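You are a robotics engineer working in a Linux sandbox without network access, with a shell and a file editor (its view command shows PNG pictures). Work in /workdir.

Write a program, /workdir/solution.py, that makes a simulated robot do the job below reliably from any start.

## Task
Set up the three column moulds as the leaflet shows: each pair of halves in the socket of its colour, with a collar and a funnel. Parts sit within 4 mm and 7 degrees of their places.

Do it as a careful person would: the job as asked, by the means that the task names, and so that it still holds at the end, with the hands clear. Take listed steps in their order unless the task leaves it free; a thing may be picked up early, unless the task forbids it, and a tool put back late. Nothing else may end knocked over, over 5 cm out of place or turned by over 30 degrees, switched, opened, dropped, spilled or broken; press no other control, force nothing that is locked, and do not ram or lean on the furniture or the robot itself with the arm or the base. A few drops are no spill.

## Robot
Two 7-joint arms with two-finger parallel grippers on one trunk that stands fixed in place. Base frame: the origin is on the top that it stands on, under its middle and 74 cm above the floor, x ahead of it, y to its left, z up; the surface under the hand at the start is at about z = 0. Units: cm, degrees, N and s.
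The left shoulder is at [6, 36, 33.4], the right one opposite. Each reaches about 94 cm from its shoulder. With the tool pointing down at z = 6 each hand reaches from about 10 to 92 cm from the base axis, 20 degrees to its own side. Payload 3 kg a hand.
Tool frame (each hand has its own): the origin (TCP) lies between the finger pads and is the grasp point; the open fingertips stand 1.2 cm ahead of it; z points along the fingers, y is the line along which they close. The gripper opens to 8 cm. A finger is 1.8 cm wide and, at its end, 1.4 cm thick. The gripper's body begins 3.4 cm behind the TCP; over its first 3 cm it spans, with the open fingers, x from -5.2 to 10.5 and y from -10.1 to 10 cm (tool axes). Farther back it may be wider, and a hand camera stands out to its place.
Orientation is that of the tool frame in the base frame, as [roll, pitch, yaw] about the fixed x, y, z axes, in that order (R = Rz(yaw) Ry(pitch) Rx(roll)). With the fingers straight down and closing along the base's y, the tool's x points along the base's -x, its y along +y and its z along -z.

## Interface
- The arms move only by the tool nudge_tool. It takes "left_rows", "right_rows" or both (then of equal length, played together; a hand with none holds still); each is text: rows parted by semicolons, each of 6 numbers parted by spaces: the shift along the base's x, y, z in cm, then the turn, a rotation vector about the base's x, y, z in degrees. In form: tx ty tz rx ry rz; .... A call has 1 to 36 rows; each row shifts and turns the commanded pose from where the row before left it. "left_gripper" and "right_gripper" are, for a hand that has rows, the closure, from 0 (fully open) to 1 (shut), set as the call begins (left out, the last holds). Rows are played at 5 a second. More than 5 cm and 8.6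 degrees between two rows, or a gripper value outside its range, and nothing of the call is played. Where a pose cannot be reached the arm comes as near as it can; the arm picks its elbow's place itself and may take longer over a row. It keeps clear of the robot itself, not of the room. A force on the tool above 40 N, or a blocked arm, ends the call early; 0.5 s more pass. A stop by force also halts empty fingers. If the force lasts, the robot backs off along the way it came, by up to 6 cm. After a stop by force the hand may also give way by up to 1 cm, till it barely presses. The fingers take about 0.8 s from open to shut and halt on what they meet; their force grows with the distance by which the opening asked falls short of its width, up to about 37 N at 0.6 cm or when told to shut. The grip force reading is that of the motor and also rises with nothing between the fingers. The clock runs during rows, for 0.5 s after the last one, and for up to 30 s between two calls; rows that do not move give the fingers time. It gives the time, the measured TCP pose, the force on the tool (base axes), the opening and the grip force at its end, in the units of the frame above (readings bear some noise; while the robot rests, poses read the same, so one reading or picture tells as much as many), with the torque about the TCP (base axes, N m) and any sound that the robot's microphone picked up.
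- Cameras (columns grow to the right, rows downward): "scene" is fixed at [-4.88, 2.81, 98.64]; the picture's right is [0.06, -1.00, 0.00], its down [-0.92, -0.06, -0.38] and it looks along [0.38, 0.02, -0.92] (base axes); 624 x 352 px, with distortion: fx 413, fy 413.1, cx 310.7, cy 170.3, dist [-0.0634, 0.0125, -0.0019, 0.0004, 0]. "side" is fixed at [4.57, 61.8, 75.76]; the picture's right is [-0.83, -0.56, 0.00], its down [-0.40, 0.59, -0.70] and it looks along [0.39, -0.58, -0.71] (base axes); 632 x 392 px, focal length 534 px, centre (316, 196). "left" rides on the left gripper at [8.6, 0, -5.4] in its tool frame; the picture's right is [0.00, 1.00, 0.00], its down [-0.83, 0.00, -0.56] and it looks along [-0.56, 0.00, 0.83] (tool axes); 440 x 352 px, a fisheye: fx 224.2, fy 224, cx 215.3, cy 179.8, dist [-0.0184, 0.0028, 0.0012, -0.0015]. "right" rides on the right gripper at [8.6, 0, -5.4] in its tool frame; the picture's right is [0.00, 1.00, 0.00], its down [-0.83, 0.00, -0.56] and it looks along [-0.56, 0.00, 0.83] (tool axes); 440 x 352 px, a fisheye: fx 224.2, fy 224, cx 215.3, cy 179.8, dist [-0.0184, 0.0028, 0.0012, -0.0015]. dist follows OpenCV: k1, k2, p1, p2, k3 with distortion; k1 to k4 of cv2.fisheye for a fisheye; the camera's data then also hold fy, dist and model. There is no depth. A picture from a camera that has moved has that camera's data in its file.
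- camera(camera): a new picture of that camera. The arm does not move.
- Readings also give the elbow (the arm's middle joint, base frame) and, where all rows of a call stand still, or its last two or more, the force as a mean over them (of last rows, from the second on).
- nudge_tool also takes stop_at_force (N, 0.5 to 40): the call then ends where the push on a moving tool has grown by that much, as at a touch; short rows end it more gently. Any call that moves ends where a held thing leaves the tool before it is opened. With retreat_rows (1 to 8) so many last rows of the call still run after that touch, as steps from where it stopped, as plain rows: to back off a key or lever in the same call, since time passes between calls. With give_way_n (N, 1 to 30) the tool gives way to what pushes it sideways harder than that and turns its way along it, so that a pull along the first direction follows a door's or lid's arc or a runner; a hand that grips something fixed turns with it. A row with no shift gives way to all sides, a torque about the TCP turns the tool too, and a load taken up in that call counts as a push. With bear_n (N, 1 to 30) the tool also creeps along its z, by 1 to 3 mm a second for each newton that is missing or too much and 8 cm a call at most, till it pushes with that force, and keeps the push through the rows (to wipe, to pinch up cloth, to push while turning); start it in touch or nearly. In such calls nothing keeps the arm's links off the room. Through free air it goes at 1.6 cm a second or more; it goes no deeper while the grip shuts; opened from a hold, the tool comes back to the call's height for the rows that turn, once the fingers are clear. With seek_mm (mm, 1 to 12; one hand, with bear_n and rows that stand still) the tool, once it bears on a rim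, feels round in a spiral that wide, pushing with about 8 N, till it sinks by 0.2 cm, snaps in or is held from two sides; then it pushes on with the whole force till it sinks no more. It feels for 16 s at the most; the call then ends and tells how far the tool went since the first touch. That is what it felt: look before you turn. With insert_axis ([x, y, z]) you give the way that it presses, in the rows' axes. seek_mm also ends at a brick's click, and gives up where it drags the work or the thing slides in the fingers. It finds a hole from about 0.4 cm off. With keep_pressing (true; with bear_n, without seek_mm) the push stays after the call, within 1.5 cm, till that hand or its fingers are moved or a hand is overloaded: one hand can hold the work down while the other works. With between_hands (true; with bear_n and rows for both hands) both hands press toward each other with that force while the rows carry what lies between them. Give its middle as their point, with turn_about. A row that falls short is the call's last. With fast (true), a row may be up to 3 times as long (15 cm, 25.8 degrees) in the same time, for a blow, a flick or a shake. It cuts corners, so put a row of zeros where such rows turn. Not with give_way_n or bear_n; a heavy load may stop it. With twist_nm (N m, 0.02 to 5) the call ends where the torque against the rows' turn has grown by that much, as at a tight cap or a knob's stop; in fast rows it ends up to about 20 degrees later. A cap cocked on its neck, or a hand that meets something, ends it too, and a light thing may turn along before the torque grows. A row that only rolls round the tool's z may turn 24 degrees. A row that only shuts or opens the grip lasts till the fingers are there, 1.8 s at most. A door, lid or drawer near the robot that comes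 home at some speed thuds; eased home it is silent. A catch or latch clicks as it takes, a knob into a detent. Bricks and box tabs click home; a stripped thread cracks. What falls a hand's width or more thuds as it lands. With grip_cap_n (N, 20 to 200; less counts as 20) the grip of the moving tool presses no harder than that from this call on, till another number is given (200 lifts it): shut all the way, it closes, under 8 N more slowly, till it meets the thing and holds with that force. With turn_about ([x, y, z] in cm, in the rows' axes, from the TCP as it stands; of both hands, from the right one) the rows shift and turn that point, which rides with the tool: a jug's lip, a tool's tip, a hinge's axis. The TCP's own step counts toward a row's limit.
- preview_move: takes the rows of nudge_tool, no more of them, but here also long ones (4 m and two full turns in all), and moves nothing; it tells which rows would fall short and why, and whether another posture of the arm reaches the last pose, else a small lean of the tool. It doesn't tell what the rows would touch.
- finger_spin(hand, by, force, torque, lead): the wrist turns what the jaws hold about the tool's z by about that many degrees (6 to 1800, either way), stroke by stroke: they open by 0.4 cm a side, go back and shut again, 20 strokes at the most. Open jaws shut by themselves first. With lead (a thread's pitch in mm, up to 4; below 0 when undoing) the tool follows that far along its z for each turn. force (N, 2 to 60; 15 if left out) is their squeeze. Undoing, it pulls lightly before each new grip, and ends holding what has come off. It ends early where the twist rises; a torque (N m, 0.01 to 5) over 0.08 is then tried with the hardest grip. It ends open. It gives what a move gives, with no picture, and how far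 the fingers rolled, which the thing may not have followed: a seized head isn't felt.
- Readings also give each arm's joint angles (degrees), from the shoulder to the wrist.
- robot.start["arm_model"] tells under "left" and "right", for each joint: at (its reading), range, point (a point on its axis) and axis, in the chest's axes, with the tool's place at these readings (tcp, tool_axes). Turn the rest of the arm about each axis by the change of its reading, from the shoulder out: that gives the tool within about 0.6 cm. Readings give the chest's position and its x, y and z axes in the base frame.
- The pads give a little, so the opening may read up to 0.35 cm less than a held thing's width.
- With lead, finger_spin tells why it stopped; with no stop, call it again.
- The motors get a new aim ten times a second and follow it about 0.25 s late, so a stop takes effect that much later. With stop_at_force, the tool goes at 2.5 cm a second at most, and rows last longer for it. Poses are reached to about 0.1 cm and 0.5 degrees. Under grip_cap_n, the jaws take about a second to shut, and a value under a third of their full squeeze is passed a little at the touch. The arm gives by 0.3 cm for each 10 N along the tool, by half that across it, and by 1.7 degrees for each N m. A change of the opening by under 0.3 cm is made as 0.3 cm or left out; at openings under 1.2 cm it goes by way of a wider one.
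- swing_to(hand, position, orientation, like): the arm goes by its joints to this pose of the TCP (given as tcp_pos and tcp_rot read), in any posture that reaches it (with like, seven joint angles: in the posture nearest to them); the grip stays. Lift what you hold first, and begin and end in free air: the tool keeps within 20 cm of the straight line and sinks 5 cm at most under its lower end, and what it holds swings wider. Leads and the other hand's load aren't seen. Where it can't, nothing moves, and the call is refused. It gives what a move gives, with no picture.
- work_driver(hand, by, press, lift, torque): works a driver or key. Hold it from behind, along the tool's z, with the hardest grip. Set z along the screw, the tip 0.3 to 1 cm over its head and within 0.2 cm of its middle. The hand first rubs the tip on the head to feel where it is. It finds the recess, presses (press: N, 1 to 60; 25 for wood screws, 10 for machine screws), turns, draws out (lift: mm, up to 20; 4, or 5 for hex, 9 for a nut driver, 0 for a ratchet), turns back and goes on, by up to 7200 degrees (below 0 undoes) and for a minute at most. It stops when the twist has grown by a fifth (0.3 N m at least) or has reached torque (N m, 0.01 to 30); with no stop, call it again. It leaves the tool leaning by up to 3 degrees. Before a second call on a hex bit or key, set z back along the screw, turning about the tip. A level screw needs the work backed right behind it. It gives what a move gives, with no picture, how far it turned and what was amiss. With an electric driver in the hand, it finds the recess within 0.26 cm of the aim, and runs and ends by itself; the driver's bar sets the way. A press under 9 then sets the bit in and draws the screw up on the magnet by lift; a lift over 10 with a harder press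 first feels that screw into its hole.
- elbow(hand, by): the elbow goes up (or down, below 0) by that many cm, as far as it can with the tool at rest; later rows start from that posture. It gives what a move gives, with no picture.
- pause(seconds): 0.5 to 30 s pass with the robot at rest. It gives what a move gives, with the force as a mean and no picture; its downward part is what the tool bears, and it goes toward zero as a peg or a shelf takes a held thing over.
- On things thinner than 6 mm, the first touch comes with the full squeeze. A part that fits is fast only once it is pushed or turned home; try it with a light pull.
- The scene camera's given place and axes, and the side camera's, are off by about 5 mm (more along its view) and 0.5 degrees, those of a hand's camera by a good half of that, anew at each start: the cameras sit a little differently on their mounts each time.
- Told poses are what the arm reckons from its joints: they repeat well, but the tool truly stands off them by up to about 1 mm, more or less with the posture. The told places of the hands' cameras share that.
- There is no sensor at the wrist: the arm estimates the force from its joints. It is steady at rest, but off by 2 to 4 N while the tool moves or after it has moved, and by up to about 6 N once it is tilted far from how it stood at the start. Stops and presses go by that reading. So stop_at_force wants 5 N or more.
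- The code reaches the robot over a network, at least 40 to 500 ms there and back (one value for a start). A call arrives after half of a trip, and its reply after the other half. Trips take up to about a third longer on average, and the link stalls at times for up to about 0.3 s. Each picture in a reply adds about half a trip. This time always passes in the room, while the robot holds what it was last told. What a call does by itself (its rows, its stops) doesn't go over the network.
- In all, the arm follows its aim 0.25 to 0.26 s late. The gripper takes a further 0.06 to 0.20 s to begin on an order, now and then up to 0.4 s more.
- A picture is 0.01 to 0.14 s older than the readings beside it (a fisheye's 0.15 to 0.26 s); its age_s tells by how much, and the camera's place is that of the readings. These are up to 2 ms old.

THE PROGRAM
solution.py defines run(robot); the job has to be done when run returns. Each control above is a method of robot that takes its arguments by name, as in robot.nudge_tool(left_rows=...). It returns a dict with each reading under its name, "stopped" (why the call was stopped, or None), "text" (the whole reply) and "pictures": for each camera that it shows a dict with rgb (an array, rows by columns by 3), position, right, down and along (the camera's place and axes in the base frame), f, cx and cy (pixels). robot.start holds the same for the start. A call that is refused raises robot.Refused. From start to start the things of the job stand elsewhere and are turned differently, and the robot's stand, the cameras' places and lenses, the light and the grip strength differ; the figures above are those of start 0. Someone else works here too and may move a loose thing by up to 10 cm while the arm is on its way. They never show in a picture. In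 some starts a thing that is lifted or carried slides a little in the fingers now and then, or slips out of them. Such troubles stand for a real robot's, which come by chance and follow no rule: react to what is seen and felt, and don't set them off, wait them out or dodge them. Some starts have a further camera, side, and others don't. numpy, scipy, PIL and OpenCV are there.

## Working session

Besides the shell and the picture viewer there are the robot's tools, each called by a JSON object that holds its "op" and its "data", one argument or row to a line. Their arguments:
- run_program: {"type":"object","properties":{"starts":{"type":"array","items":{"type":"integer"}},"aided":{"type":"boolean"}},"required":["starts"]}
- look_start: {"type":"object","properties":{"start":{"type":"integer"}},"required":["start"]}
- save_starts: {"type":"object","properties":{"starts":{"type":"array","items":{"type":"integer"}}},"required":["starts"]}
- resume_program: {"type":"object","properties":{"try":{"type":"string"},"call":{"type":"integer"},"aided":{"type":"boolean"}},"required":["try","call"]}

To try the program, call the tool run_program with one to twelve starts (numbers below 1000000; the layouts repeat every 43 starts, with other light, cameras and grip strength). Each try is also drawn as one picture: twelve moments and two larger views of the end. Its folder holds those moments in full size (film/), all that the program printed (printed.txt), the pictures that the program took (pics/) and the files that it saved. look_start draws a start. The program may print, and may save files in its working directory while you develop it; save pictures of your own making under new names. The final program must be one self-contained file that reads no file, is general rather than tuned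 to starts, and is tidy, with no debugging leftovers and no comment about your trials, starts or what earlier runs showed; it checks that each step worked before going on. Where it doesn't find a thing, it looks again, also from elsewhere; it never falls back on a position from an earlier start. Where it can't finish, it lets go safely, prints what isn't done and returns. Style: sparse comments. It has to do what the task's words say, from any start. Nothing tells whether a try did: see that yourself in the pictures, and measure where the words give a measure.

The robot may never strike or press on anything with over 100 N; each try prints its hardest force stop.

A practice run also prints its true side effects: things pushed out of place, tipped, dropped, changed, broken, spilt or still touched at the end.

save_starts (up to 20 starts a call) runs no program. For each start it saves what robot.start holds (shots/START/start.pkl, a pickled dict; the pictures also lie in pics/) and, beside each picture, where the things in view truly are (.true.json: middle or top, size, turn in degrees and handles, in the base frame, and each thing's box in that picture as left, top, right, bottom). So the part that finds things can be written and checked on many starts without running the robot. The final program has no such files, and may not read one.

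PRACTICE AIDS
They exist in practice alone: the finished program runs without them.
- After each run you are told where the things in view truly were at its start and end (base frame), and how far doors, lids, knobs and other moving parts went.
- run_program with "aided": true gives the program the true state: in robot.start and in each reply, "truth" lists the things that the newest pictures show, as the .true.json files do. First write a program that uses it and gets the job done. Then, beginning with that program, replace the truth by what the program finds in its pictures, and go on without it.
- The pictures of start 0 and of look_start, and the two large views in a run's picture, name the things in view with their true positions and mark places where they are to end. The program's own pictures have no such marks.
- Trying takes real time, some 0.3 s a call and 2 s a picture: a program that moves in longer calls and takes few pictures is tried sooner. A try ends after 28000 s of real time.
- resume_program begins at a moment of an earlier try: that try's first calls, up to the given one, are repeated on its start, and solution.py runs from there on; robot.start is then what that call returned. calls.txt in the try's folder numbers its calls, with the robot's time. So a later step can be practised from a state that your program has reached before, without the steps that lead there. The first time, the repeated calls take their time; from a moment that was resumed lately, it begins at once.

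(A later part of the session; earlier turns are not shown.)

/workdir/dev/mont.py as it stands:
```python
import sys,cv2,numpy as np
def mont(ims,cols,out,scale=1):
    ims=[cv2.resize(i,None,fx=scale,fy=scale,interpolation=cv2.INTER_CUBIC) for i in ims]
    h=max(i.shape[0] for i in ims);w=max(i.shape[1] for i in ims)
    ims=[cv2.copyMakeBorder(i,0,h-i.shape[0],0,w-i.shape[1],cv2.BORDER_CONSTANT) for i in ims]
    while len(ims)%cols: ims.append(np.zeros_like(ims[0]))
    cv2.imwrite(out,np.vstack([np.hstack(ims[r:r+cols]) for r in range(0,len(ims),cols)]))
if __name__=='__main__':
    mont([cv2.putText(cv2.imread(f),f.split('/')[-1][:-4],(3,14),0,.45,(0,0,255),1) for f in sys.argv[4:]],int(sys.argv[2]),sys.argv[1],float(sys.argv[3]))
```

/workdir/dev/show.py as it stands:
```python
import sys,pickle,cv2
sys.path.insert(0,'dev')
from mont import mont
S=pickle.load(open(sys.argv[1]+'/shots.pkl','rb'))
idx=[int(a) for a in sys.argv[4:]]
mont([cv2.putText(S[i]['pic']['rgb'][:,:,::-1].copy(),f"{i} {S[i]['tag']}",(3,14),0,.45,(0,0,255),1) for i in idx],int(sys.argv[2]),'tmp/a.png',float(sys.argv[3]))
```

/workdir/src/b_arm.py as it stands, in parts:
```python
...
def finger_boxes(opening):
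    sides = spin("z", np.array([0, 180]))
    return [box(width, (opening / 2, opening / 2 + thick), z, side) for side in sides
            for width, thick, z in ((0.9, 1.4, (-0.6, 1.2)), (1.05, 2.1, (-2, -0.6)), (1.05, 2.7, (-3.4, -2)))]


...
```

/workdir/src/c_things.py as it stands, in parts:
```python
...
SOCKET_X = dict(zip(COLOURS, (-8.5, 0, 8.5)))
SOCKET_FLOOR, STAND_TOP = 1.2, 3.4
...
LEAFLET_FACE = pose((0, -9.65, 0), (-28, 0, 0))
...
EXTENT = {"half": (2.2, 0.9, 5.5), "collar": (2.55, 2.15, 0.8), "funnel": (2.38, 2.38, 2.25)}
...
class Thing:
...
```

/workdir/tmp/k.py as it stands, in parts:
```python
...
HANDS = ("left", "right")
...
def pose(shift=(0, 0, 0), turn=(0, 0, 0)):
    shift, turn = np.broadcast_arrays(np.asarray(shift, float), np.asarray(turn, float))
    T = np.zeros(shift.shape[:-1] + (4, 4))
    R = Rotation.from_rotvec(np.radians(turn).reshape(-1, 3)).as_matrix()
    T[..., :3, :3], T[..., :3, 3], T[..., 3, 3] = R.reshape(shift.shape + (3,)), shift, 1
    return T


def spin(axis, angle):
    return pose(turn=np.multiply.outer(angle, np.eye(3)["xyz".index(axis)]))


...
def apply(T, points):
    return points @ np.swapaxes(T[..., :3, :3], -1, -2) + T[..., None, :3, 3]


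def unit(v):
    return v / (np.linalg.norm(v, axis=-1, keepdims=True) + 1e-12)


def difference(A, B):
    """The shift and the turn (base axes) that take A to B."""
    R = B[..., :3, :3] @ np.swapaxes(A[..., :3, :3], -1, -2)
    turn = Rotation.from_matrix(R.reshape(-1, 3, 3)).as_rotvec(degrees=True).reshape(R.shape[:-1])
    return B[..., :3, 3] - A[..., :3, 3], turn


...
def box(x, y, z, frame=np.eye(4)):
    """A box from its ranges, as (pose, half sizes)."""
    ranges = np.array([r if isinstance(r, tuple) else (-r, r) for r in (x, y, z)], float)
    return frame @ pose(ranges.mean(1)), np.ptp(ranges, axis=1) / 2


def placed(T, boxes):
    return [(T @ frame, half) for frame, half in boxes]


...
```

{"op": "run_program", "data": {
  "starts": [12,15,39,42],
  "aided": true
}}

```text
start 12: the program ran to its end; ended at 106 s after 65 calls; force stops 0; side effects: none; picture: runs/009_start12/film.png
truly, at the start (base frame, cm): column stand middle [27.9, -1.8, 1.7], turned -5.0 degrees; green column half middle [21.9, 31.1, 6.3], turned -90.0 degrees; green column half middle [27.5, 23.9, 6.3], turned -90.0 degrees; column collar middle [21.6, -20.2, 2.4], turned -98.0 degrees; pouring funnel middle [18.8, -35.0, 1.8], turned -179.0 degrees; yellow column half middle [21.9, 23.9, 6.3], turned 90.0 degrees; yellow column half middle [21.9, 18.9, 5.5], turned 5.0 degrees; column collar middle [28.2, -21.0, 2.4], turned -98.0 degrees; pouring funnel middle [27.2, -28.4, 2.6], turned 82.0 degrees; purple column half middle [27.5, 31.1, 6.3], turned 90.0 degrees; purple column half middle [33.1, 23.9, 6.3], turned 90.0 degrees; column collar middle [38.8, -19.7, 1.8], turned -79.0 degrees; pouring funnel middle [33.7, -29.3, 2.6], turned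 82.0 degrees; masking tape middle [61.5, -44.0, 1.3], turned 90.0 degrees; column mould leaflet middle [53.7, 3.3, 13.3], turned -89.0 degrees; ball of twine middle [63.0, 49.0, 3.5], turned 120.0 degrees
truly, at the end (base frame, cm): column stand middle [27.9, -1.8, 1.7], turned -5.0 degrees; green column half middle [21.9, 31.1, 6.3], turned -90.0 degrees; green column half middle [27.5, 23.9, 6.3], turned -90.0 degrees; column collar middle [21.6, -20.2, 2.4], turned -98.0 degrees; pouring funnel middle [18.8, -35.0, 1.8], turned -179.0 degrees; yellow column half middle [21.9, 23.9, 6.3], turned 90.0 degrees; yellow column half middle [21.9, 18.9, 5.5], turned 5.0 degrees; column collar middle [28.2, -21.0, 2.4], turned -98.0 degrees; pouring funnel middle [27.2, -28.4, 2.6], turned 82.0 degrees; purple column half middle [27.5, 31.1, 6.3], turned 90.0 degrees; purple column half middle [33.1, 23.9, 6.3], turned 90.0 degrees; column collar middle [38.8, -19.7, 1.8], turned -79.0 degrees; pouring funnel middle [33.7, -29.3, 2.6], turned 82.0 degrees; column mould leaflet middle [53.7, 3.3, 13.3], turned -89.0 degrees; funnel holder middle [27.7, -24.6, 0.8], turned -98.0 degrees
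left mid 11.2 [30.5 -2.6 32. ] [ 16.6 -18.9  38.8 136.3  13.7  59.3 106.9]
left mid 15.9 [30.5  2.6 32. ] [ 50.1 -22.4   3.5 143.9   1.5  58.6  -7.4]
left mid 20.8 [35.  0. 32.] [  50.5  -13.8    0.7  135.8    0.2   58.  -129. ]
left side 24.4 [ 33. -28.  32.] [  64.7   27.1    3.1   82.5   -1.5   70.4 -112.1]
left side 29.2 [ 28.5 -25.4  32. ] [74.3 19.  -5.  94.8  1.7 66.2  8.8]
left side 33.5 [ 27.7 -29.9  32. ] [ 83.   27.6 -14.5  82.6   7.3  70.7 107.5]
left stand 39.8 [28.2  1.2 17. ] [ 64.7  -6.   -7.3 153.4  -1.7  32.6 -36. ]
left stand 46.3 [28.7 -4.7 17. ] [  66.     1.8   -5.2  143.8    0.7   34.4 -194.7]
right mid 61.6 [30.6 -2.6 32. ] [ 50.8 -22.4   2.7 143.9   1.1  58.5  -7.3]
right mid 66.0 [29.7  1.8 32. ] [ 52.6 -16.5   5.1 138.4   1.4  58.2  97. ]
right mid 74.8 [35.  0. 32.] [  50.4  -13.7    0.8  135.7    0.1   58.2 -128.7]
right side 79.5 [33. 30. 32.] [  70.9   31.    -4.3   76.4    2.4   72.5 -113.6]
right side 84.4 [28.5 27.4 32. ] [69.  22.7  1.8 89.3 -0.8 68.1 10.9]
right side 92.2 [29.4 33.  32. ] [  49.5   38.8   32.9   69.7  -20.6   77.1 -199. ]
right stand 97.3 [29.2  0.9 17. ] [  53.1   -2.4    4.9  149.4   -0.1   33.  -187. ]
right stand 103.9 [27.7 -4.8 17. ] [ 54.6 -11.2   0.8 159.4  -0.1  31.8 -29.7]

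start 15: the program ran to its end; ended at 134 s after 65 calls; force stops 0; side effects: none; picture: runs/009_start15/film.png
truly, at the start (base frame, cm): column stand middle [29.2, 11.9, 1.7], turned -70.0 degrees; green column half middle [21.9, 41.1, 6.3], turned -90.0 degrees; green column half middle [27.5, 33.9, 6.3], turned -90.0 degrees; column collar middle [17.5, -11.8, 1.9], turned -90.0 degrees; pouring funnel middle [20.8, -25.1, 1.8], turned -31.0 degrees; yellow column half middle [21.9, 33.9, 6.3], turned 90.0 degrees; yellow column half middle [33.1, 41.1, 6.3], turned -90.0 degrees; column collar middle [28.5, -9.9, 2.4], turned -90.0 degrees; pouring funnel middle [28.5, -17.3, 2.6], turned 90.0 degrees; purple column half middle [27.5, 41.1, 6.3], turned 90.0 degrees; purple column half middle [33.1, 33.9, 6.3], turned 90.0 degrees; column collar middle [34.8, -8.2, 2.4], turned 94.0 degrees; pouring funnel middle [35.1, -17.3, 2.6], turned 90.0 degrees; column mould leaflet middle [53.5, 6.3, 13.3], turned -85.0 degrees; ball of twine middle [63.0, 59.0, 3.5], turned 120.0 degrees; shell holder middle [27.5, 37.5, 1.4], turned -90.0 degrees
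truly, at the end (base frame, cm): column stand middle [29.2, 11.9, 1.7], turned -70.0 degrees; green column half middle [21.9, 41.1, 6.3], turned -90.0 degrees; green column half middle [27.5, 33.9, 6.3], turned -90.0 degrees; column collar middle [17.5, -11.8, 1.9], turned -90.0 degrees; pouring funnel middle [20.8, -25.1, 1.8], turned -31.0 degrees; yellow column half middle [21.9, 33.9, 6.3], turned 90.0 degrees; yellow column half middle [33.1, 41.1, 6.3], turned -90.0 degrees; column collar middle [28.5, -9.9, 2.4], turned -90.0 degrees; pouring funnel middle [28.5, -17.3, 2.6], turned 90.0 degrees; purple column half middle [27.5, 41.1, 6.3], turned 90.0 degrees; purple column half middle [33.1, 33.9, 6.3], turned 90.0 degrees; column collar middle [34.8, -8.2, 2.4], turned 94.0 degrees; pouring funnel middle [35.1, -17.3, 2.6], turned 90.0 degrees; column mould leaflet middle [53.5, 6.3, 13.3], turned -85.0 degrees; funnel holder middle [28.5, -13.5, 0.8], turned -90.0 degrees; shell holder middle [27.5, 37.5, 1.4], turned -90.0 degrees
left mid 19.4 [30.5 -2.6 32. ] [ 16.7 -18.9  38.8 136.4  13.6  59.3 106.9]
left mid 25.4 [30.5  2.6 32. ] [ 49.6 -22.4   3.9 144.    1.9  58.4  -7.7]
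left mid 31.4 [35.  0. 32.] [  51.1  -13.9    0.   135.8    0.    58.1 -128.9]
left side 36.2 [ 33. -28.  32.] [  64.5   27.     3.3   82.6   -1.6   70.5 -112. ]
left side 42.3 [ 28.5 -25.4  32. ] [74.  19.  -4.7 94.9  1.5 66.   8.9]
left side 47.9 [ 27.7 -29.9  32. ] [ 82.9  27.7 -14.2  82.5   6.8  70.8 107.8]
left stand 54.8 [26.9 10.  17. ] [ 83.2 -23.2 -37.8 166.5 -25.1  35.  108.7]
left stand 64.5 [32.  12.9 17. ] [  45.8  -16.9   -4.8  165.1   -2.5   31.5 -116.7]
right mid 79.6 [30.5 -2.6 32. ] [ 51.6 -22.4   2.  143.9   0.8  58.6  -6.9]
right mid 86.2 [29.7  1.9 32. ] [ 53.3 -16.6   4.5 138.5   1.4  58.   96.7]
right mid 96.0 [35.  0. 32.] [  50.5  -13.8    0.6  135.7    0.1   58.2 -128.7]
right side 102.2 [33. 30. 32.] [  70.7   31.2   -4.    76.1    2.4   72.7 -113.5]
right side 108.3 [28.5 27.4 32. ] [68.2 22.5  2.7 89.6 -1.1 67.7 10.9]
right side 117.6 [29.4 33.  32. ] [  49.1   38.7   33.2   69.9  -20.5   76.8 -199. ]
right stand 122.4 [32. 13. 17.] [  57.9   14.3    4.1  126.2   -1.6   39.3 -136.9]
right stand 131.0 [26.4 10.9 17. ] [ 66.2   8.3   0.3 134.9   0.   36.9  46.5]

start 39: the program ran to its end; ended at 111 s after 64 calls; force stops 0; side effects: none; picture: runs/009_start39/film.png
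truly, at the start (base frame, cm): column stand middle [26.1, -7.8, 1.7], turned 22.0 degrees; green column half middle [26.9, 26.1, 6.3], turned -90.0 degrees; green column half middle [32.5, 18.9, 6.3], turned -90.0 degrees; column collar middle [26.7, -29.3, 2.4], turned -126.0 degrees; pouring funnel middle [26.7, -37.5, 2.3], turned -9.0 degrees; yellow column half middle [26.9, 18.9, 6.3], turned 90.0 degrees; yellow column half middle [38.1, 26.1, 6.3], turned -90.0 degrees; column collar middle [33.5, -24.9, 2.4], turned -90.0 degrees; pouring funnel middle [33.5, -32.3, 2.6], turned 90.0 degrees; purple column half middle [32.5, 26.1, 6.3], turned 90.0 degrees; purple column half middle [38.1, 18.9, 6.3], turned 90.0 degrees; column collar middle [44.3, -25.6, 2.1], turned -6.0 degrees; pouring funnel middle [40.1, -32.3, 2.6], turned 90.0 degrees; column mould leaflet middle [58.0, -0.2, 13.3], turned -91.0 degrees; ball of twine middle [68.0, 44.0, 3.5], turned 120.0 degrees; funnel holder middle [33.5, -28.5, 0.8], turned -90.0 degrees
truly, at the end (base frame, cm): column stand middle [26.1, -7.8, 1.7], turned 22.0 degrees; green column half middle [26.9, 26.1, 6.3], turned -90.0 degrees; green column half middle [32.5, 18.9, 6.3], turned -90.0 degrees; column collar middle [26.7, -29.3, 2.4], turned -126.0 degrees; pouring funnel middle [26.7, -37.5, 2.3], turned -9.0 degrees; yellow column half middle [26.9, 18.9, 6.3], turned 90.0 degrees; yellow column half middle [38.1, 26.1, 6.3], turned -90.0 degrees; column collar middle [33.5, -24.9, 2.4], turned -90.0 degrees; pouring funnel middle [33.5, -32.3, 2.6], turned 90.0 degrees; purple column half middle [32.5, 26.1, 6.3], turned 90.0 degrees; purple column half middle [38.1, 18.9, 6.3], turned 90.0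 degrees; column collar middle [44.3, -25.6, 2.1], turned -6.0 degrees; pouring funnel middle [40.1, -32.3, 2.6], turned 90.0 degrees; funnel holder middle [33.5, -28.5, 0.8], turned -90.0 degrees; column mould leaflet middle [58.0, -0.2, 13.3], turned -91.0 degrees; shell holder middle [32.5, 22.5, 1.4], turned -90.0 degrees
left mid 11.6 [30.5 -2.6 32. ] [ 18.4 -18.5  37.2 136.4  12.9  59.1 107.5]
left mid 16.4 [30.5  2.6 32. ] [ 49.5 -22.4   4.  143.9   1.9  58.6  -7.7]
left mid 21.4 [35. -0. 32.] [  52.9  -13.8   -1.7  135.8   -0.4   57.9 -128.3]
left side 25.1 [ 33. -28.  32.] [  64.4   27.1    3.5   82.4   -1.6   70.5 -112.2]
left side 30.0 [ 28.5 -25.4  32. ] [73.6 19.  -4.2 94.8  1.3 66.2  8.9]
left side 34.4 [ 27.7 -29.9  32. ] [ 82.6  27.6 -13.9  82.6   6.7  70.6 108.2]
left stand 44.2 [ 27.3 -10.6  17. ] [  64.1    8.4    1.4  134.7   -0.7   37.  -181.8]
left stand 51.3 [25. -5. 17.] [ 43.6  -0.1  21.6 146.2  -0.1  33.9  -2.9]
right mid 65.0 [30.5 -2.6 32. ] [ 50.9 -22.4   2.7 144.1   1.4  58.3  -7.4]
right mid 69.6 [29.7  1.9 32. ] [ 53.2 -16.6   4.5 138.6   1.4  57.7  96.8]
right mid 77.8 [35.  0. 32.] [  50.6  -13.7    0.5  135.7    0.2   57.9 -128.9]
right side 82.5 [33. 30. 32.] [  70.6   31.    -3.8   76.3    1.9   72.6 -113.2]
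right side 87.5 [28.5 27.4 32. ] [68.5 22.5  2.3 89.5 -0.9 67.8 10.7]
right side 95.4 [29.4 32.9 32. ] [  48.3   39.5   34.9   69.2  -21.9   77.8 -198.4]
right stand 101.1 [ 28.1 -10.1  17. ] [ 47.9 -18.    1.9 166.2   1.1  31.9 -83.2]
right stand 108.4 [24.1 -5.6 17. ] [ 55.  -15.7   4.8 164.    2.1  31.7 105.8]

start 42: the program ran to its end; ended at 122 s after 65 calls; force stops 0; side effects: none; picture: runs/009_start42/film.png
truly, at the start (base frame, cm): column stand middle [23.8, 8.4, 1.7], turned -154.0 degrees; green column half middle [21.9, 36.1, 6.3], turned -90.0 degrees; green column half middle [27.5, 28.9, 6.3], turned -90.0 degrees; column collar middle [18.9, -14.7, 2.4], turned 143.0 degrees; pouring funnel middle [18.7, -27.9, 2.3], turned 163.0 degrees; yellow column half middle [18.2, 24.8, 5.5], turned 148.0 degrees; yellow column half middle [33.1, 36.1, 6.3], turned -90.0 degrees; column collar middle [28.5, -14.9, 2.4], turned -90.0 degrees; pouring funnel middle [28.5, -22.3, 2.6], turned 90.0 degrees; purple column half middle [27.5, 36.1, 6.3], turned 90.0 degrees; purple column half middle [33.1, 28.9, 6.3], turned 90.0 degrees; column collar middle [37.1, -17.7, 2.4], turned -32.0 degrees; pouring funnel middle [35.8, -27.9, 2.3], turned -36.0 degrees; column mould leaflet middle [53.5, 7.8, 13.3], turned -88.0 degrees; shell holder middle [27.5, 32.5, 1.4], turned -90.0 degrees; ball of twine middle [63.0, 54.0, 3.5], turned 120.0 degrees
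truly, at the end (base frame, cm): column stand middle [23.8, 8.4, 1.7], turned -154.0 degrees; green column half middle [21.9, 36.1, 6.3], turned -90.0 degrees; green column half middle [27.5, 28.9, 6.3], turned -90.0 degrees; column collar middle [18.9, -14.7, 2.4], turned 143.0 degrees; pouring funnel middle [18.7, -27.9, 2.3], turned 163.0 degrees; yellow column half middle [18.2, 24.8, 5.5], turned 148.0 degrees; yellow column half middle [33.1, 36.1, 6.3], turned -90.0 degrees; column collar middle [28.5, -14.9, 2.4], turned -90.0 degrees; pouring funnel middle [28.5, -22.3, 2.6], turned 90.0 degrees; purple column half middle [27.5, 36.1, 6.3], turned 90.0 degrees; purple column half middle [33.1, 28.9, 6.3], turned 90.0 degrees; column collar middle [37.1, -17.7, 2.4], turned -32.0 degrees; pouring funnel middle [35.8, -27.9, 2.3], turned -36.0 degrees; column mould leaflet middle [53.5, 7.8, 13.3], turned -88.0 degrees; funnel holder middle [28.5, -18.5, 0.8], turned -90.0 degrees; shell holder middle [27.5, 32.5, 1.4], turned -90.0 degrees
left mid 15.5 [30.5 -2.6 32. ] [ 17.  -18.8  38.6 136.3  13.2  59.3 106.9]
left mid 21.0 [30.5  2.6 32. ] [ 49.8 -22.4   3.7 144.    1.6  58.5  -7.6]
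left mid 26.6 [35.  0. 32.] [  52.2  -13.7   -1.   135.6   -0.2   58.2 -128.6]
left side 30.8 [ 33. -28.  32.] [  64.6   27.     3.3   82.6   -1.7   70.3 -112.1]
left side 36.4 [ 28.5 -25.4  32. ] [73.9 19.1 -4.7 94.6  1.5 66.4  8.7]
left side 41.4 [ 27.7 -29.9  32. ] [ 82.9  27.7 -14.2  82.4   6.9  70.9 107.8]
left stand 47.9 [22.5 11.1 17. ] [ 96.2 -36.3 -51.2 171.  -43.3  42.4  22. ]
left stand 56.5 [25.1  5.7 17. ] [  61.2  -14.8   -3.8  163.2   -2.3   31.7 -184.4]
right mid 72.4 [30.6 -2.6 32. ] [ 50.5 -22.5   3.  144.1   1.3  58.2  -7.3]
right mid 77.5 [29.7  1.9 32. ] [ 51.6 -16.5   6.1 138.5   2.   57.9  96.5]
right mid 86.5 [35.  0. 32.] [  51.8  -13.9   -0.6  135.8   -0.2   57.9 -128.7]
right side 92.1 [33. 30. 32.] [  70.6   31.2   -3.9   76.1    2.1   72.8 -113.1]
right side 97.7 [28.5 27.4 32. ] [69.4 22.6  1.3 89.4 -0.5 67.9 10.8]
right side 106.5 [29.5 32.9 32. ] [  48.1   39.5   35.    69.3  -21.7   77.7 -198.8]
right stand 112.0 [22.5 11.1 17. ] [  -6.3   29.2   76.3  134.7  -41.3   45.9 -196.5]
right stand 119.4 [25.1  5.7 17. ] [  4.5   1.9  60.6 145.   -2.6  34.2 -48.8]
```

```bash
cd /workdir; ls runs
```

```text
002_start1
005_start0
006_start0
007_start0
008_start0
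009_start12
009_start15
009_start39
009_start42
```

```bash
cd /workdir; python dev/show.py runs/009_start12 4 1.1 0 1 2 3 4 5 6 7 11 12 13 14
```

```text
(no output)
```

View /workdir/tmp/a.png

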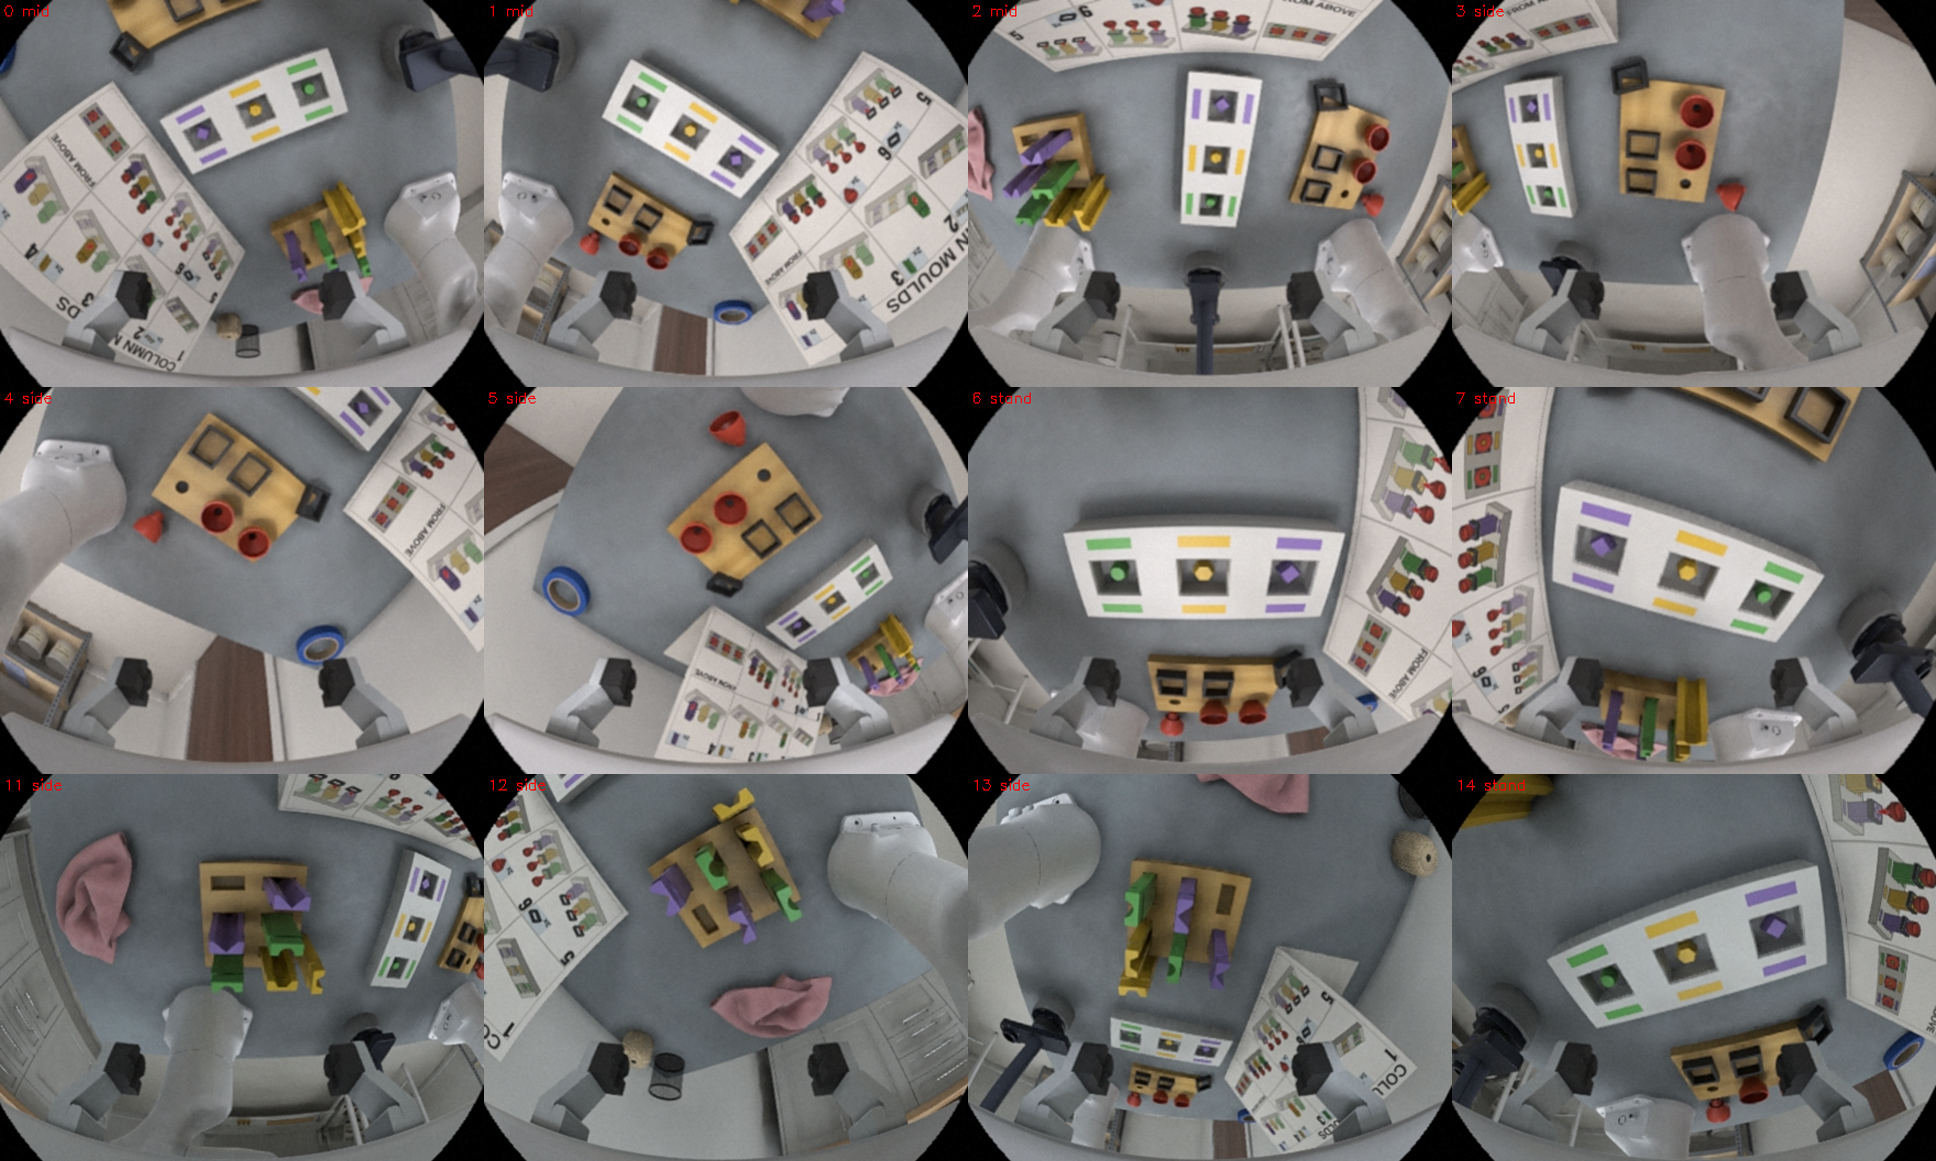

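```bash
cd /workdir; python - <<'E'
import pickle,cv2,sys,numpy as np
sys.path.insert(0,'dev')
from mont import mont
S=pickle.load(open('runs/008_start0/shots.pkl','rb'))
def crop(s,x,y,w=200,h=160,g=.7):
    im=s['pic']['rgb'][y:y+h,x:x+w,::-1]/255.
    return (im**g*255).astype(np.uint8)
S2=pickle.load(open('runs/009_start15/shots.pkl','rb'))
print([ (i,s['tag']) for i,s in enumerate(S) if s['tag'] in('near','over')])
mont([crop(S[13],120,130),crop(S[16],120,185),crop(S[48],120,120),crop(S[44],120,170,g=.5),crop(S[65],120,170),crop(S[69],120,110)],3,'tmp/a.png',3)
E
```

```text
[(1, 'near'), (2, 'over'), (8, 'near'), (9, 'over'), (15, 'near'), (16, 'over'), (22, 'near'), (23, 'over'), (29, 'near'), (30, 'over'), (36, 'near'), (37, 'over'), (43, 'near'), (44, 'over'), (50, 'near'), (51, 'over'), (57, 'near'), (58, 'over'), (64, 'near'), (65, 'over'), (71, 'near'), (72, 'over'), (78, 'near'), (79, 'over')]
```

View /workdir/tmp/a.png

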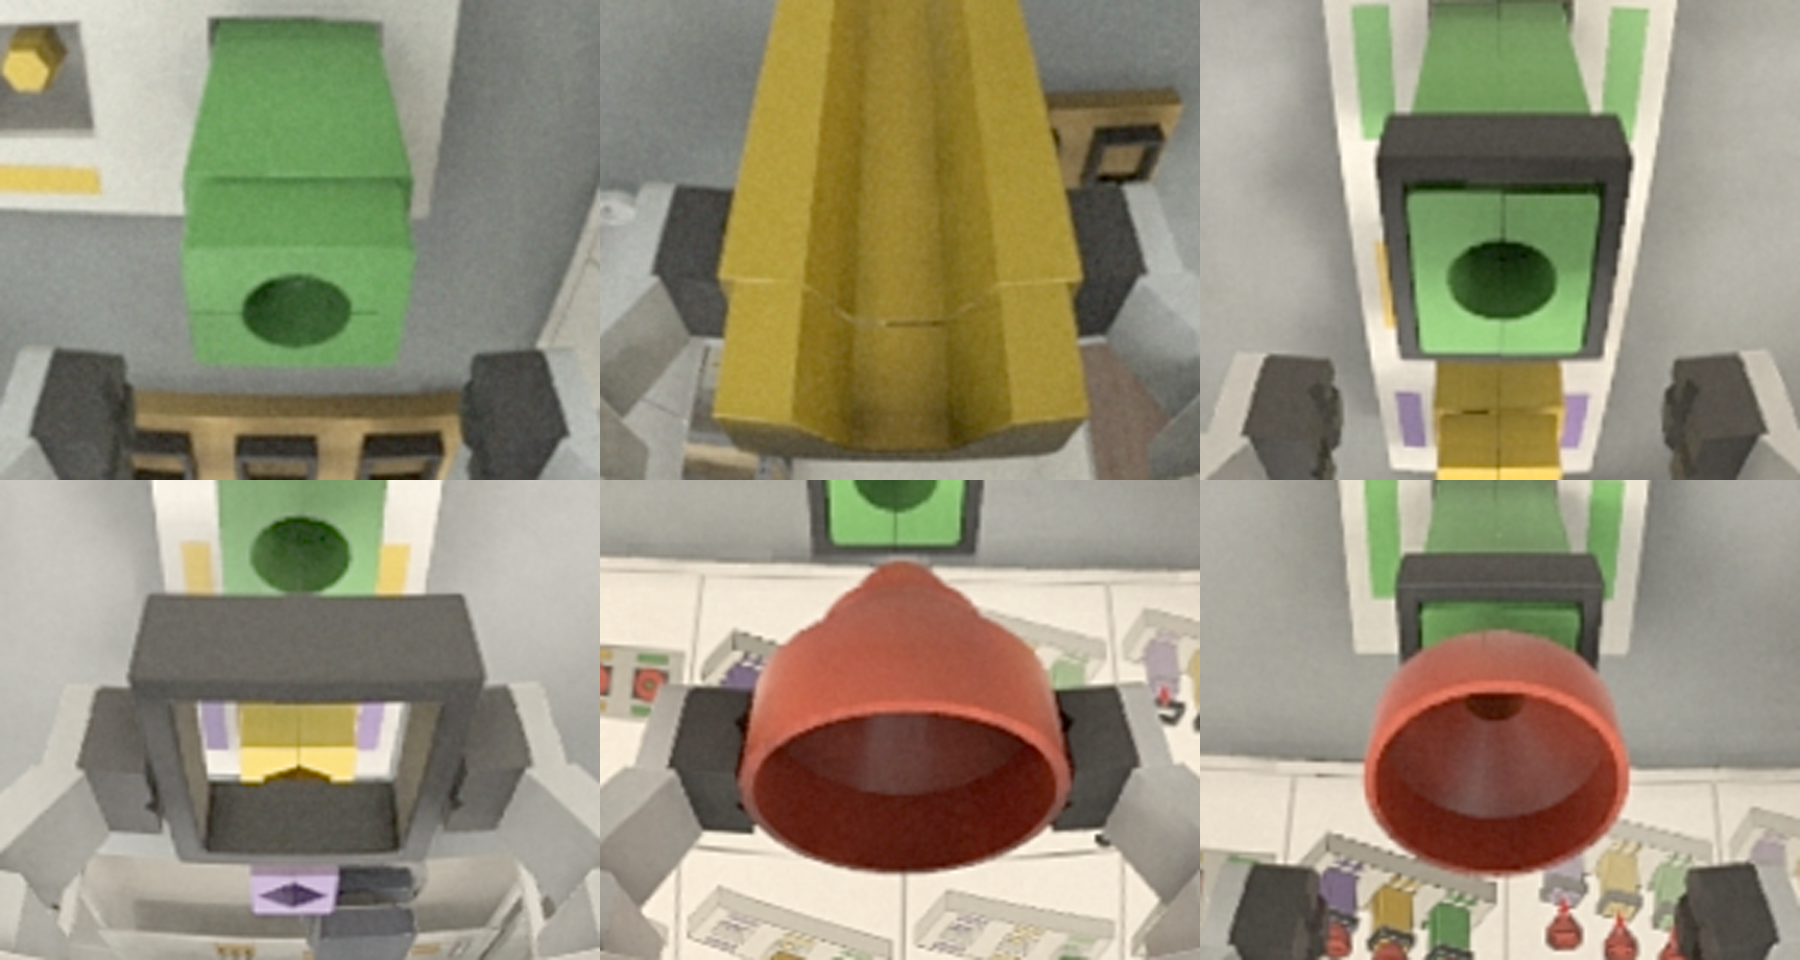

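```bash
cd /workdir; python - <<'E'
import pickle,numpy as np
from scipy.spatial.transform import Rotation as R
np.set_printoptions(suppress=True,precision=3)
rows=[]
for s in range(60):
    d=pickle.load(open(f'shots/{s}/start.pkl','rb'))
    for h in('left','right'):
        p=d['pictures'][h];Rt=R.from_euler('xyz',d[h+'_tcp_rot'],degrees=True).as_matrix()
        rows.append(np.r_[Rt.T@(np.array(p['position'])-d[h+'_tcp_pos']),Rt.T@p['along'],Rt.T@p['right'],p['f'],p['cx'],p['cy'],p['rgb'].shape[:2],p['dist']])
rows=np.array(rows);print(rows.min(0));print(rows.max(0));print({k:v for k,v in p.items() if k!='rgb'})
E
```

```text
[  8.49   -0.1    -5.52   -0.564  -0.002   0.826  -0.002   1.     -0.003
 224.2   215.3   179.8   352.    440.     -0.018   0.003   0.001  -0.002]
[  8.71    0.085  -5.18   -0.56    0.003   0.829   0.003   1.      0.002
 224.2   215.3   179.8   352.    440.     -0.018   0.003   0.001  -0.002]
{'position': array([42.88, -7.87, 30.74]), 'right': array([-0.002,  1.   , -0.001]), 'down': array([0.828, 0.002, 0.561]), 'along': array([ 0.561,  0.   , -0.828]), 'f': 224.2, 'cx': 215.3, 'cy': 179.8, 'fy': 224.0, 'dist': array([-0.018,  0.003,  0.001, -0.002]), 'model': 'fisheye', 'age_s': 0.184}
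```

```bash
cd /workdir; cat > src/f_shapes.py <<'E'

# ---------------------------------------------------------------- what the things look like

# Sample points along the edges, with their directions and the normals of the two faces that meet there.
Edges = namedtuple("Edges", "points tangents first second")
Mesh = namedtuple("Mesh", "quads normals edges radius")


def ring(outline, z):
    return np.c_[outline, np.full(len(outline), z)]


def rectangle(x, y, at=(0, 0)):
    return np.array([(-x, -y), (x, -y), (x, y), (-x, y)]) + at


def loft(rings, spacing):
    """Quads between anticlockwise rings that run up the outside, and samples of their edges."""
    V = np.array(rings, float)
    W = np.roll(V, -1, 1)
    quads = np.stack([V[:-1], W[:-1], W[1:], V[1:]], 2)
    N = unit(np.cross(W[1:] - V[:-1], V[1:] - W[:-1]))
    samples = []
    for edges in ((V[1:-1], W[1:-1], N[:-1], N[1:]), (V[:-1], V[1:], np.roll(N, 1, 1), N)):
        for a, b, first, second in zip(*(e.reshape(-1, 3) for e in edges)):
            length = np.linalg.norm(b - a)
            count = max(round(length / spacing), 1)
            if length > 0.24 and first @ second < 0.9995:
                samples += [(a + (b - a) * (i + 0.5) / count, unit(b - a), first, second) for i in range(count)]
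    return quads.reshape(-1, 4, 3), N.reshape(-1, 3), np.array(samples)


def marking(outline, z, spacing):
    """The edges of something that shows on a level face."""
    samples = loft([ring(outline * 0.9 + outline.mean(0) * 0.1, z - 0.01)[:] * 0 + ring(outline, z - 0.2),
                    ring(outline, z), ring(outline * 0 + outline.mean(0), z)], spacing)[2]
    samples[:, 2] = 0
    return np.zeros((0, 4, 3)), np.zeros((0, 3)), samples


def mesh(*pieces):
    quads, normals, samples = map(np.concatenate, zip(*pieces))
    return Mesh(quads, normals, Edges(*np.swapaxes(samples, 0, 1)), np.linalg.norm(quads, axis=-1).max())


def block(x, y, low, high, spacing):
    return loft([ring(rectangle(0, 0), low), ring(rectangle(x, y), low), ring(rectangle(x, y), high),
                 ring(rectangle(0, 0), high)], spacing)


def half_mesh(groove):
    def section(x, back, front=None):
        face = np.array([(-x, 0), *groove, (x, 0)]) - (0, 0.9)
        rear = np.c_[face[::-1, 0], np.full(len(face), back)]
        if front is not None:
            face[:, 1] = front
        return np.vstack([face, rear])

    body, neck, seam = section(2.2, 0.9), section(2, 0.7), section(1.9, 0.62, 0.62)
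    return mesh(loft([ring(seam, -5.5), ring(body, -5.5), ring(body, 3.7), ring(neck, 3.7), ring(neck, 5.5),
                      ring(seam, 5.5)], 0.4))


def circle(radius, angles):
    return radius * np.c_[np.cos(np.radians(angles)), np.sin(np.radians(angles))]


def collar_mesh():
    profile = ((0, 0), (0, -0.8), (0.43, -0.8), (0.43, 0.8), (0, 0.8), (0, 0))
    return mesh(loft([ring(rectangle(2.1 + out, 1.7 + out), z) for out, z in profile], 0.35))


FUNNEL_PROFILE = ((0.4, -1.5), (0.4, -2.25), (0.65, -2.25), (0.7, -1), (1.4, -1), (1.4, -0.75), (1.0, -0.75),
                  (2.36, 1.15), (2.36, 2.25), (2.2, 2.25), (2.2, 1.2), (0.5, -1), (0.4, -1.5))


def funnel_mesh():
    return mesh(loft([ring(circle(r, np.arange(0, 360, 15)), z) for r, z in FUNNEL_PROFILE], 0.4))


def stand_mesh():
    marks = [rectangle(2.425, 2.025, (x, 0)) for x in SOCKET_X.values()]
    marks += [rectangle(2.2, 0.55, (x, y)) for x in SOCKET_X.values() for y in (-3.65, 3.65)]
    return mesh(block(13, 5, 0, STAND_TOP, 0.8), *(marking(outline, STAND_TOP, 0.8) for outline in marks))


def leaflet_mesh():
    quads, normals, samples = block(21, 0.05, 0, 30, 2)
    R = LEAFLET_FACE[:3, :3].T
    samples = samples @ R
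    samples[:, 0] += LEAFLET_FACE[:3, 3]
    return mesh((apply(LEAFLET_FACE, quads), normals @ R, samples))


MESHES = {
    ("half", "green"): half_mesh(circle(1.04, np.linspace(180, 0, 9))),
    ("half", "yellow"): half_mesh([(-1.12, 0), (-0.56, 0.96), (0.56, 0.96), (1.12, 0)]),
    ("half", "purple"): half_mesh([(-1.38, 0), (0, 1.38), (1.38, 0)]),
    ("collar", None): collar_mesh(), ("funnel", None): funnel_mesh(), ("stand", None): stand_mesh(),
    ("rack", None): mesh(block(7.5, 8.5, 0, 2.8, 0.8)), ("tray", None): mesh(block(7.5, 10, 0, 1.6, 0.8)),
    ("leaflet", None): leaflet_mesh(),
}
CUBE = mesh(block(1, 1, -1, 1, 9))
E
python - <<'E'
import re
s=open('/workdir/src/f_shapes.py').read()
s=s.replace('''    samples = loft([ring(outline * 0.9 + outline.mean(0) * 0.1, z - 0.01)[:] * 0 + ring(outline, z - 0.2),
                    ring(outline, z), ring(outline * 0 + outline.mean(0), z)], spacing)[2]
''','''    samples = loft([ring(outline, z - 0.2), ring(outline, z), ring(outline * 0 + outline.mean(0), z)], spacing)[2]
''')
open('/workdir/src/f_shapes.py','w').write(s)
E
cat > src/g_view.py <<'E'

# ---------------------------------------------------------------- pictures

def sample(image, pixels):
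    """The image at these places, interpolated."""
    flat = pixels.reshape(-1, 2).astype(np.float32)
    padded = np.resize(flat, (len(flat) // 1000 + 1, 1000, 2)) if len(flat) else np.zeros((1, 1, 2), np.float32)
    values = cv2.remap(image, padded, None, cv2.INTER_LINEAR)
    return values.reshape((-1,) + image.shape[2:])[:len(flat)].reshape(pixels.shape[:-1] + image.shape[2:])


class Eye:
    """A hand's camera: how it truly sits, relative to where it is told to be."""

    def __init__(self):
        self.T, self.calibrated = np.eye(4), False


class View:
    def __init__(self, picture, eye, tool, opening):
        self.eye, self.tool = eye, tool
        self.told = pose(picture["position"])
        axes = np.array([picture[axis] for axis in ("right", "down", "along")]).T
        self.told[:3, :3] = Rotation.from_matrix(axes).as_matrix()
        self.focal, self.centre = np.array([picture["f"], picture["fy"]]), np.array([picture["cx"], picture["cy"]])
        self.distortion = np.r_[picture["dist"][::-1], 1]
        self.rgb = picture["rgb"].astype(np.float32) / 255
        self.size = np.array(self.rgb.shape[1::-1])
        gripper = placed(tool, finger_boxes(opening) + [box(3.2, 10.2, (-13, -3.4))])
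        self.gripper = np.concatenate([apply(frame, CUBE.quads * (half + 0.03)) for frame, half in gripper])

    @property
    def camera(self):
        return self.told @ self.eye.T

    def project(self, points):
        camera = self.camera
        local = (points - camera[:3, 3]) @ camera[:3, :3]
        r = np.hypot(local[..., 0], local[..., 1]) + 1e-9
        angle = np.arctan2(r, local[..., 2]).clip(0, 1.3)
        return local[..., :2] * (angle * np.polyval(self.distortion, angle ** 2) / r)[..., None] * self.focal + self.centre

    def shows(self, pixels, border=4):
        inside = ((pixels > border) & (pixels < self.size - 1 - border)).all(-1)
        return inside & (np.linalg.norm(pixels - self.centre, axis=-1) < self.focal[0] - border)

    def hidden(self, points, things):
        """Which of the points lie behind the gripper or behind a face of the things."""
        origin = self.camera[:3, 3]
        rays = points - origin
        lengths = np.linalg.norm(rays, axis=1)
        rays = rays / lengths[:, None]
        groups = [self.gripper]
        for thing in things:
            shape, to = MESHES[thing.kind, thing.colour], thing.T[:3, 3] - origin
            if (np.linalg.norm(np.cross(rays, to), axis=1) < shape.radius).any():
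                groups.append(apply(thing.T, shape.quads))
        Q = np.concatenate(groups) - origin
        N = np.cross(Q[:, 2] - Q[:, 0], Q[:, 3] - Q[:, 1])
        offset = (N * Q[:, 0]).sum(1)
        Q, N, offset = (a[offset < -1e-6] for a in (Q, N, offset))
        sides = np.cross(np.roll(Q, -1, 1), Q)
        i, j = np.nonzero((rays @ sides[:, 0].T >= -1e-9) & (rays @ sides[:, 2].T >= -1e-9))
        hit = (np.einsum("nk,nsk->ns", rays[i], sides[j][:, 1::2]) >= -1e-9).all(1)
        i, j = i[hit], j[hit]
        depth = offset[j] / np.minimum((rays[i] * N[j]).sum(1), -1e-12)
        return np.bincount(i, depth < lengths[i] - 0.12, len(points)) > 0


def facing(edges, origins):
    """For cameras at origins (thing's axes): which edge points are on the outline, and which on a crease."""
    first, second = (origins @ N.T - (edges.points * N).sum(1) for N in (edges.first, edges.second))
    flat = ~edges.first.any(1)
    outline = ((first > 0) != (second > 0)) & ~flat
    crease = ((first > 0) | flat) & (second > 0) & ((edges.first * edges.second).sum(1) < 0.88)
    return outline, crease


Trace = namedtuple("Trace", "points pixels normals outline weight")


def trace(view, thing, things):
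    """The edge points of the thing that the view shows, with their normals in the picture, pointing outward."""
    edges = MESHES[thing.kind, thing.colour].edges
    outline, crease = facing(edges, np.linalg.solve(thing.T, view.camera[:, 3])[:3])
    points = apply(thing.T, edges.points)
    pixels = view.project(points)
    keep = np.flatnonzero((outline | crease) & view.shows(pixels))
    keep = keep[~view.hidden(points[keep], [thing] + [t for t in things if t is not thing])]
    along, out = (view.project(points[keep] + 0.01 * v[keep] @ thing.T[:3, :3].T) - pixels[keep]
                  for v in (edges.tangents, edges.first + edges.second))
    normals = unit(along)[:, ::-1] * (1, -1)
    normals *= np.where((normals * out).sum(1) < 0, -1, 1)[:, None]
    weight = np.minimum(np.linalg.norm(along, axis=1) * 20, 1)
    return Trace(edges.points[keep], pixels[keep], normals, outline[keep], weight)
E
cat > dev/vis.py <<'E'
import sys,pickle,time,glob,json
sys.path.insert(0,'/workdir/dev')
from mont import mont
PARTS=sorted(glob.glob('/workdir/src/[a-y]_*.py'))
exec(''.join(open(f).read() for f in PARTS))
np.set_printoptions(suppress=True,precision=2,linewidth=160)
NAMES={'column stand':'stand','shell holder':'rack','funnel holder':'tray','column mould leaflet':'leaflet','column collar':'collar','pouring funnel':'funnel'}
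def from_truth(truth):
    out=[]
    for t in truth:
        kind='half' if 'half' in t['name'] else NAMES.get(t['name'])
        if not kind: continue
        c=np.array(t['centre'],float)
        if kind not in EXTENT: c[2]=0
        th=Thing(kind,t['name'].split()[0] if kind=='half' else None,pose(c,(0,0,t['yaw']+90*(kind=='leaflet')*0))); th.tilt=t['tilt']; out.append(th)
    return out
def load(run):
    S=pickle.load(open(glob.glob(f'/workdir/runs/{run}')[0]+'/shots.pkl','rb'));eyes={h:Eye() for h in HANDS};views=[]
    for s in S:
        h=s['hand'];T=pose(s['state'][h+'_tcp_pos']);T[:3,:3]=Rotation.from_euler('xyz',s['state'][h+'_tcp_rot'],degrees=True).as_matrix()
        v=View(s['pic'],eyes[h],T,s['state'][h+'_finger_gap']);v.tag,v.hand,v.truth,v.state=s['tag'],h,s['truth'],s['state'];views.append(v)
    return views,eyes
def all_truth(views):
    out=[]
    for v in views:
        for t in from_truth(v.truth):
            if not any(o.kind==t.kind and np.linalg.norm(o.T[:3,3]-t.T[:3,3])<.5 for o in out): out.append(t)
    return out
def draw(view,things,scale=2,crop=None,others=(),gamma=.8):
    im=cv2.resize((view.rgb[:,:,::-1]**gamma*255).astype(np.uint8),None,fx=scale,fy=scale,interpolation=cv2.INTER_CUBIC)
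    for t in things:
        tr=trace(view,t,list(things)+list(others))
        for u,o in zip(tr.pixels,tr.outline): cv2.circle(im,tuple(np.round((u+.5)*scale-.5).astype(int)),1,(255,0,0) if o else (255,255,0),-1)
    if crop is not None:
        u=view.project(crop[0]); x,y=np.clip(u-crop[1],0,view.size-2*crop[1]).astype(int)*scale; im=im[y:y+2*crop[1]*scale,x:x+2*crop[1]*scale]
    return im
def yaw_of(T): return np.degrees(np.arctan2(T[1,0],T[0,0]))
E
cat > tmp/t3.py <<'E'
exec(open('/workdir/dev/vis.py').read())
views,eyes=load('009_start15')
for v in views[:16:3]: print(np.r_[difference(pose((8.6,0,-5.4),(0,-34,0))@spin('z',90),np.linalg.inv(v.tool)@v.told)])
things=all_truth(views)
print({k:(len(m.quads),len(m.edges.points)) for k,m in MESHES.items()})
t=time.time()
mont([draw(views[i],things) for i in(2,4,11,12)],2,'tmp/a.png');print(time.time()-t)
E
python tmp/t3.py
```

```text
[-0.11 -0.01  0.19 -0.03 -0.28 -0.01]
[-0.08 -0.05  0.23  0.11 -0.16 -0.04]
[-0.11 -0.    0.22 -0.05 -0.3  -0.04]
[ 0.06  0.05 -0.11 -0.07 -0.28  0.  ]
[-0.02 -0.   -0.07 -0.03 -0.31  0.03]
[-0.02  0.05 -0.06 -0.05 -0.33 -0.02]
{('half', 'green'): (110, 471), ('half', 'yellow'): (60, 344), ('half', 'purple'): (50, 317), ('collar', None): (20, 228), ('funnel', None): (288, 840), ('stand', None): (12, 334), ('rack', None): (12, 172), ('tray', None): (12, 184), ('leaflet', None): (12, 144)}
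0.21563148498535156
```

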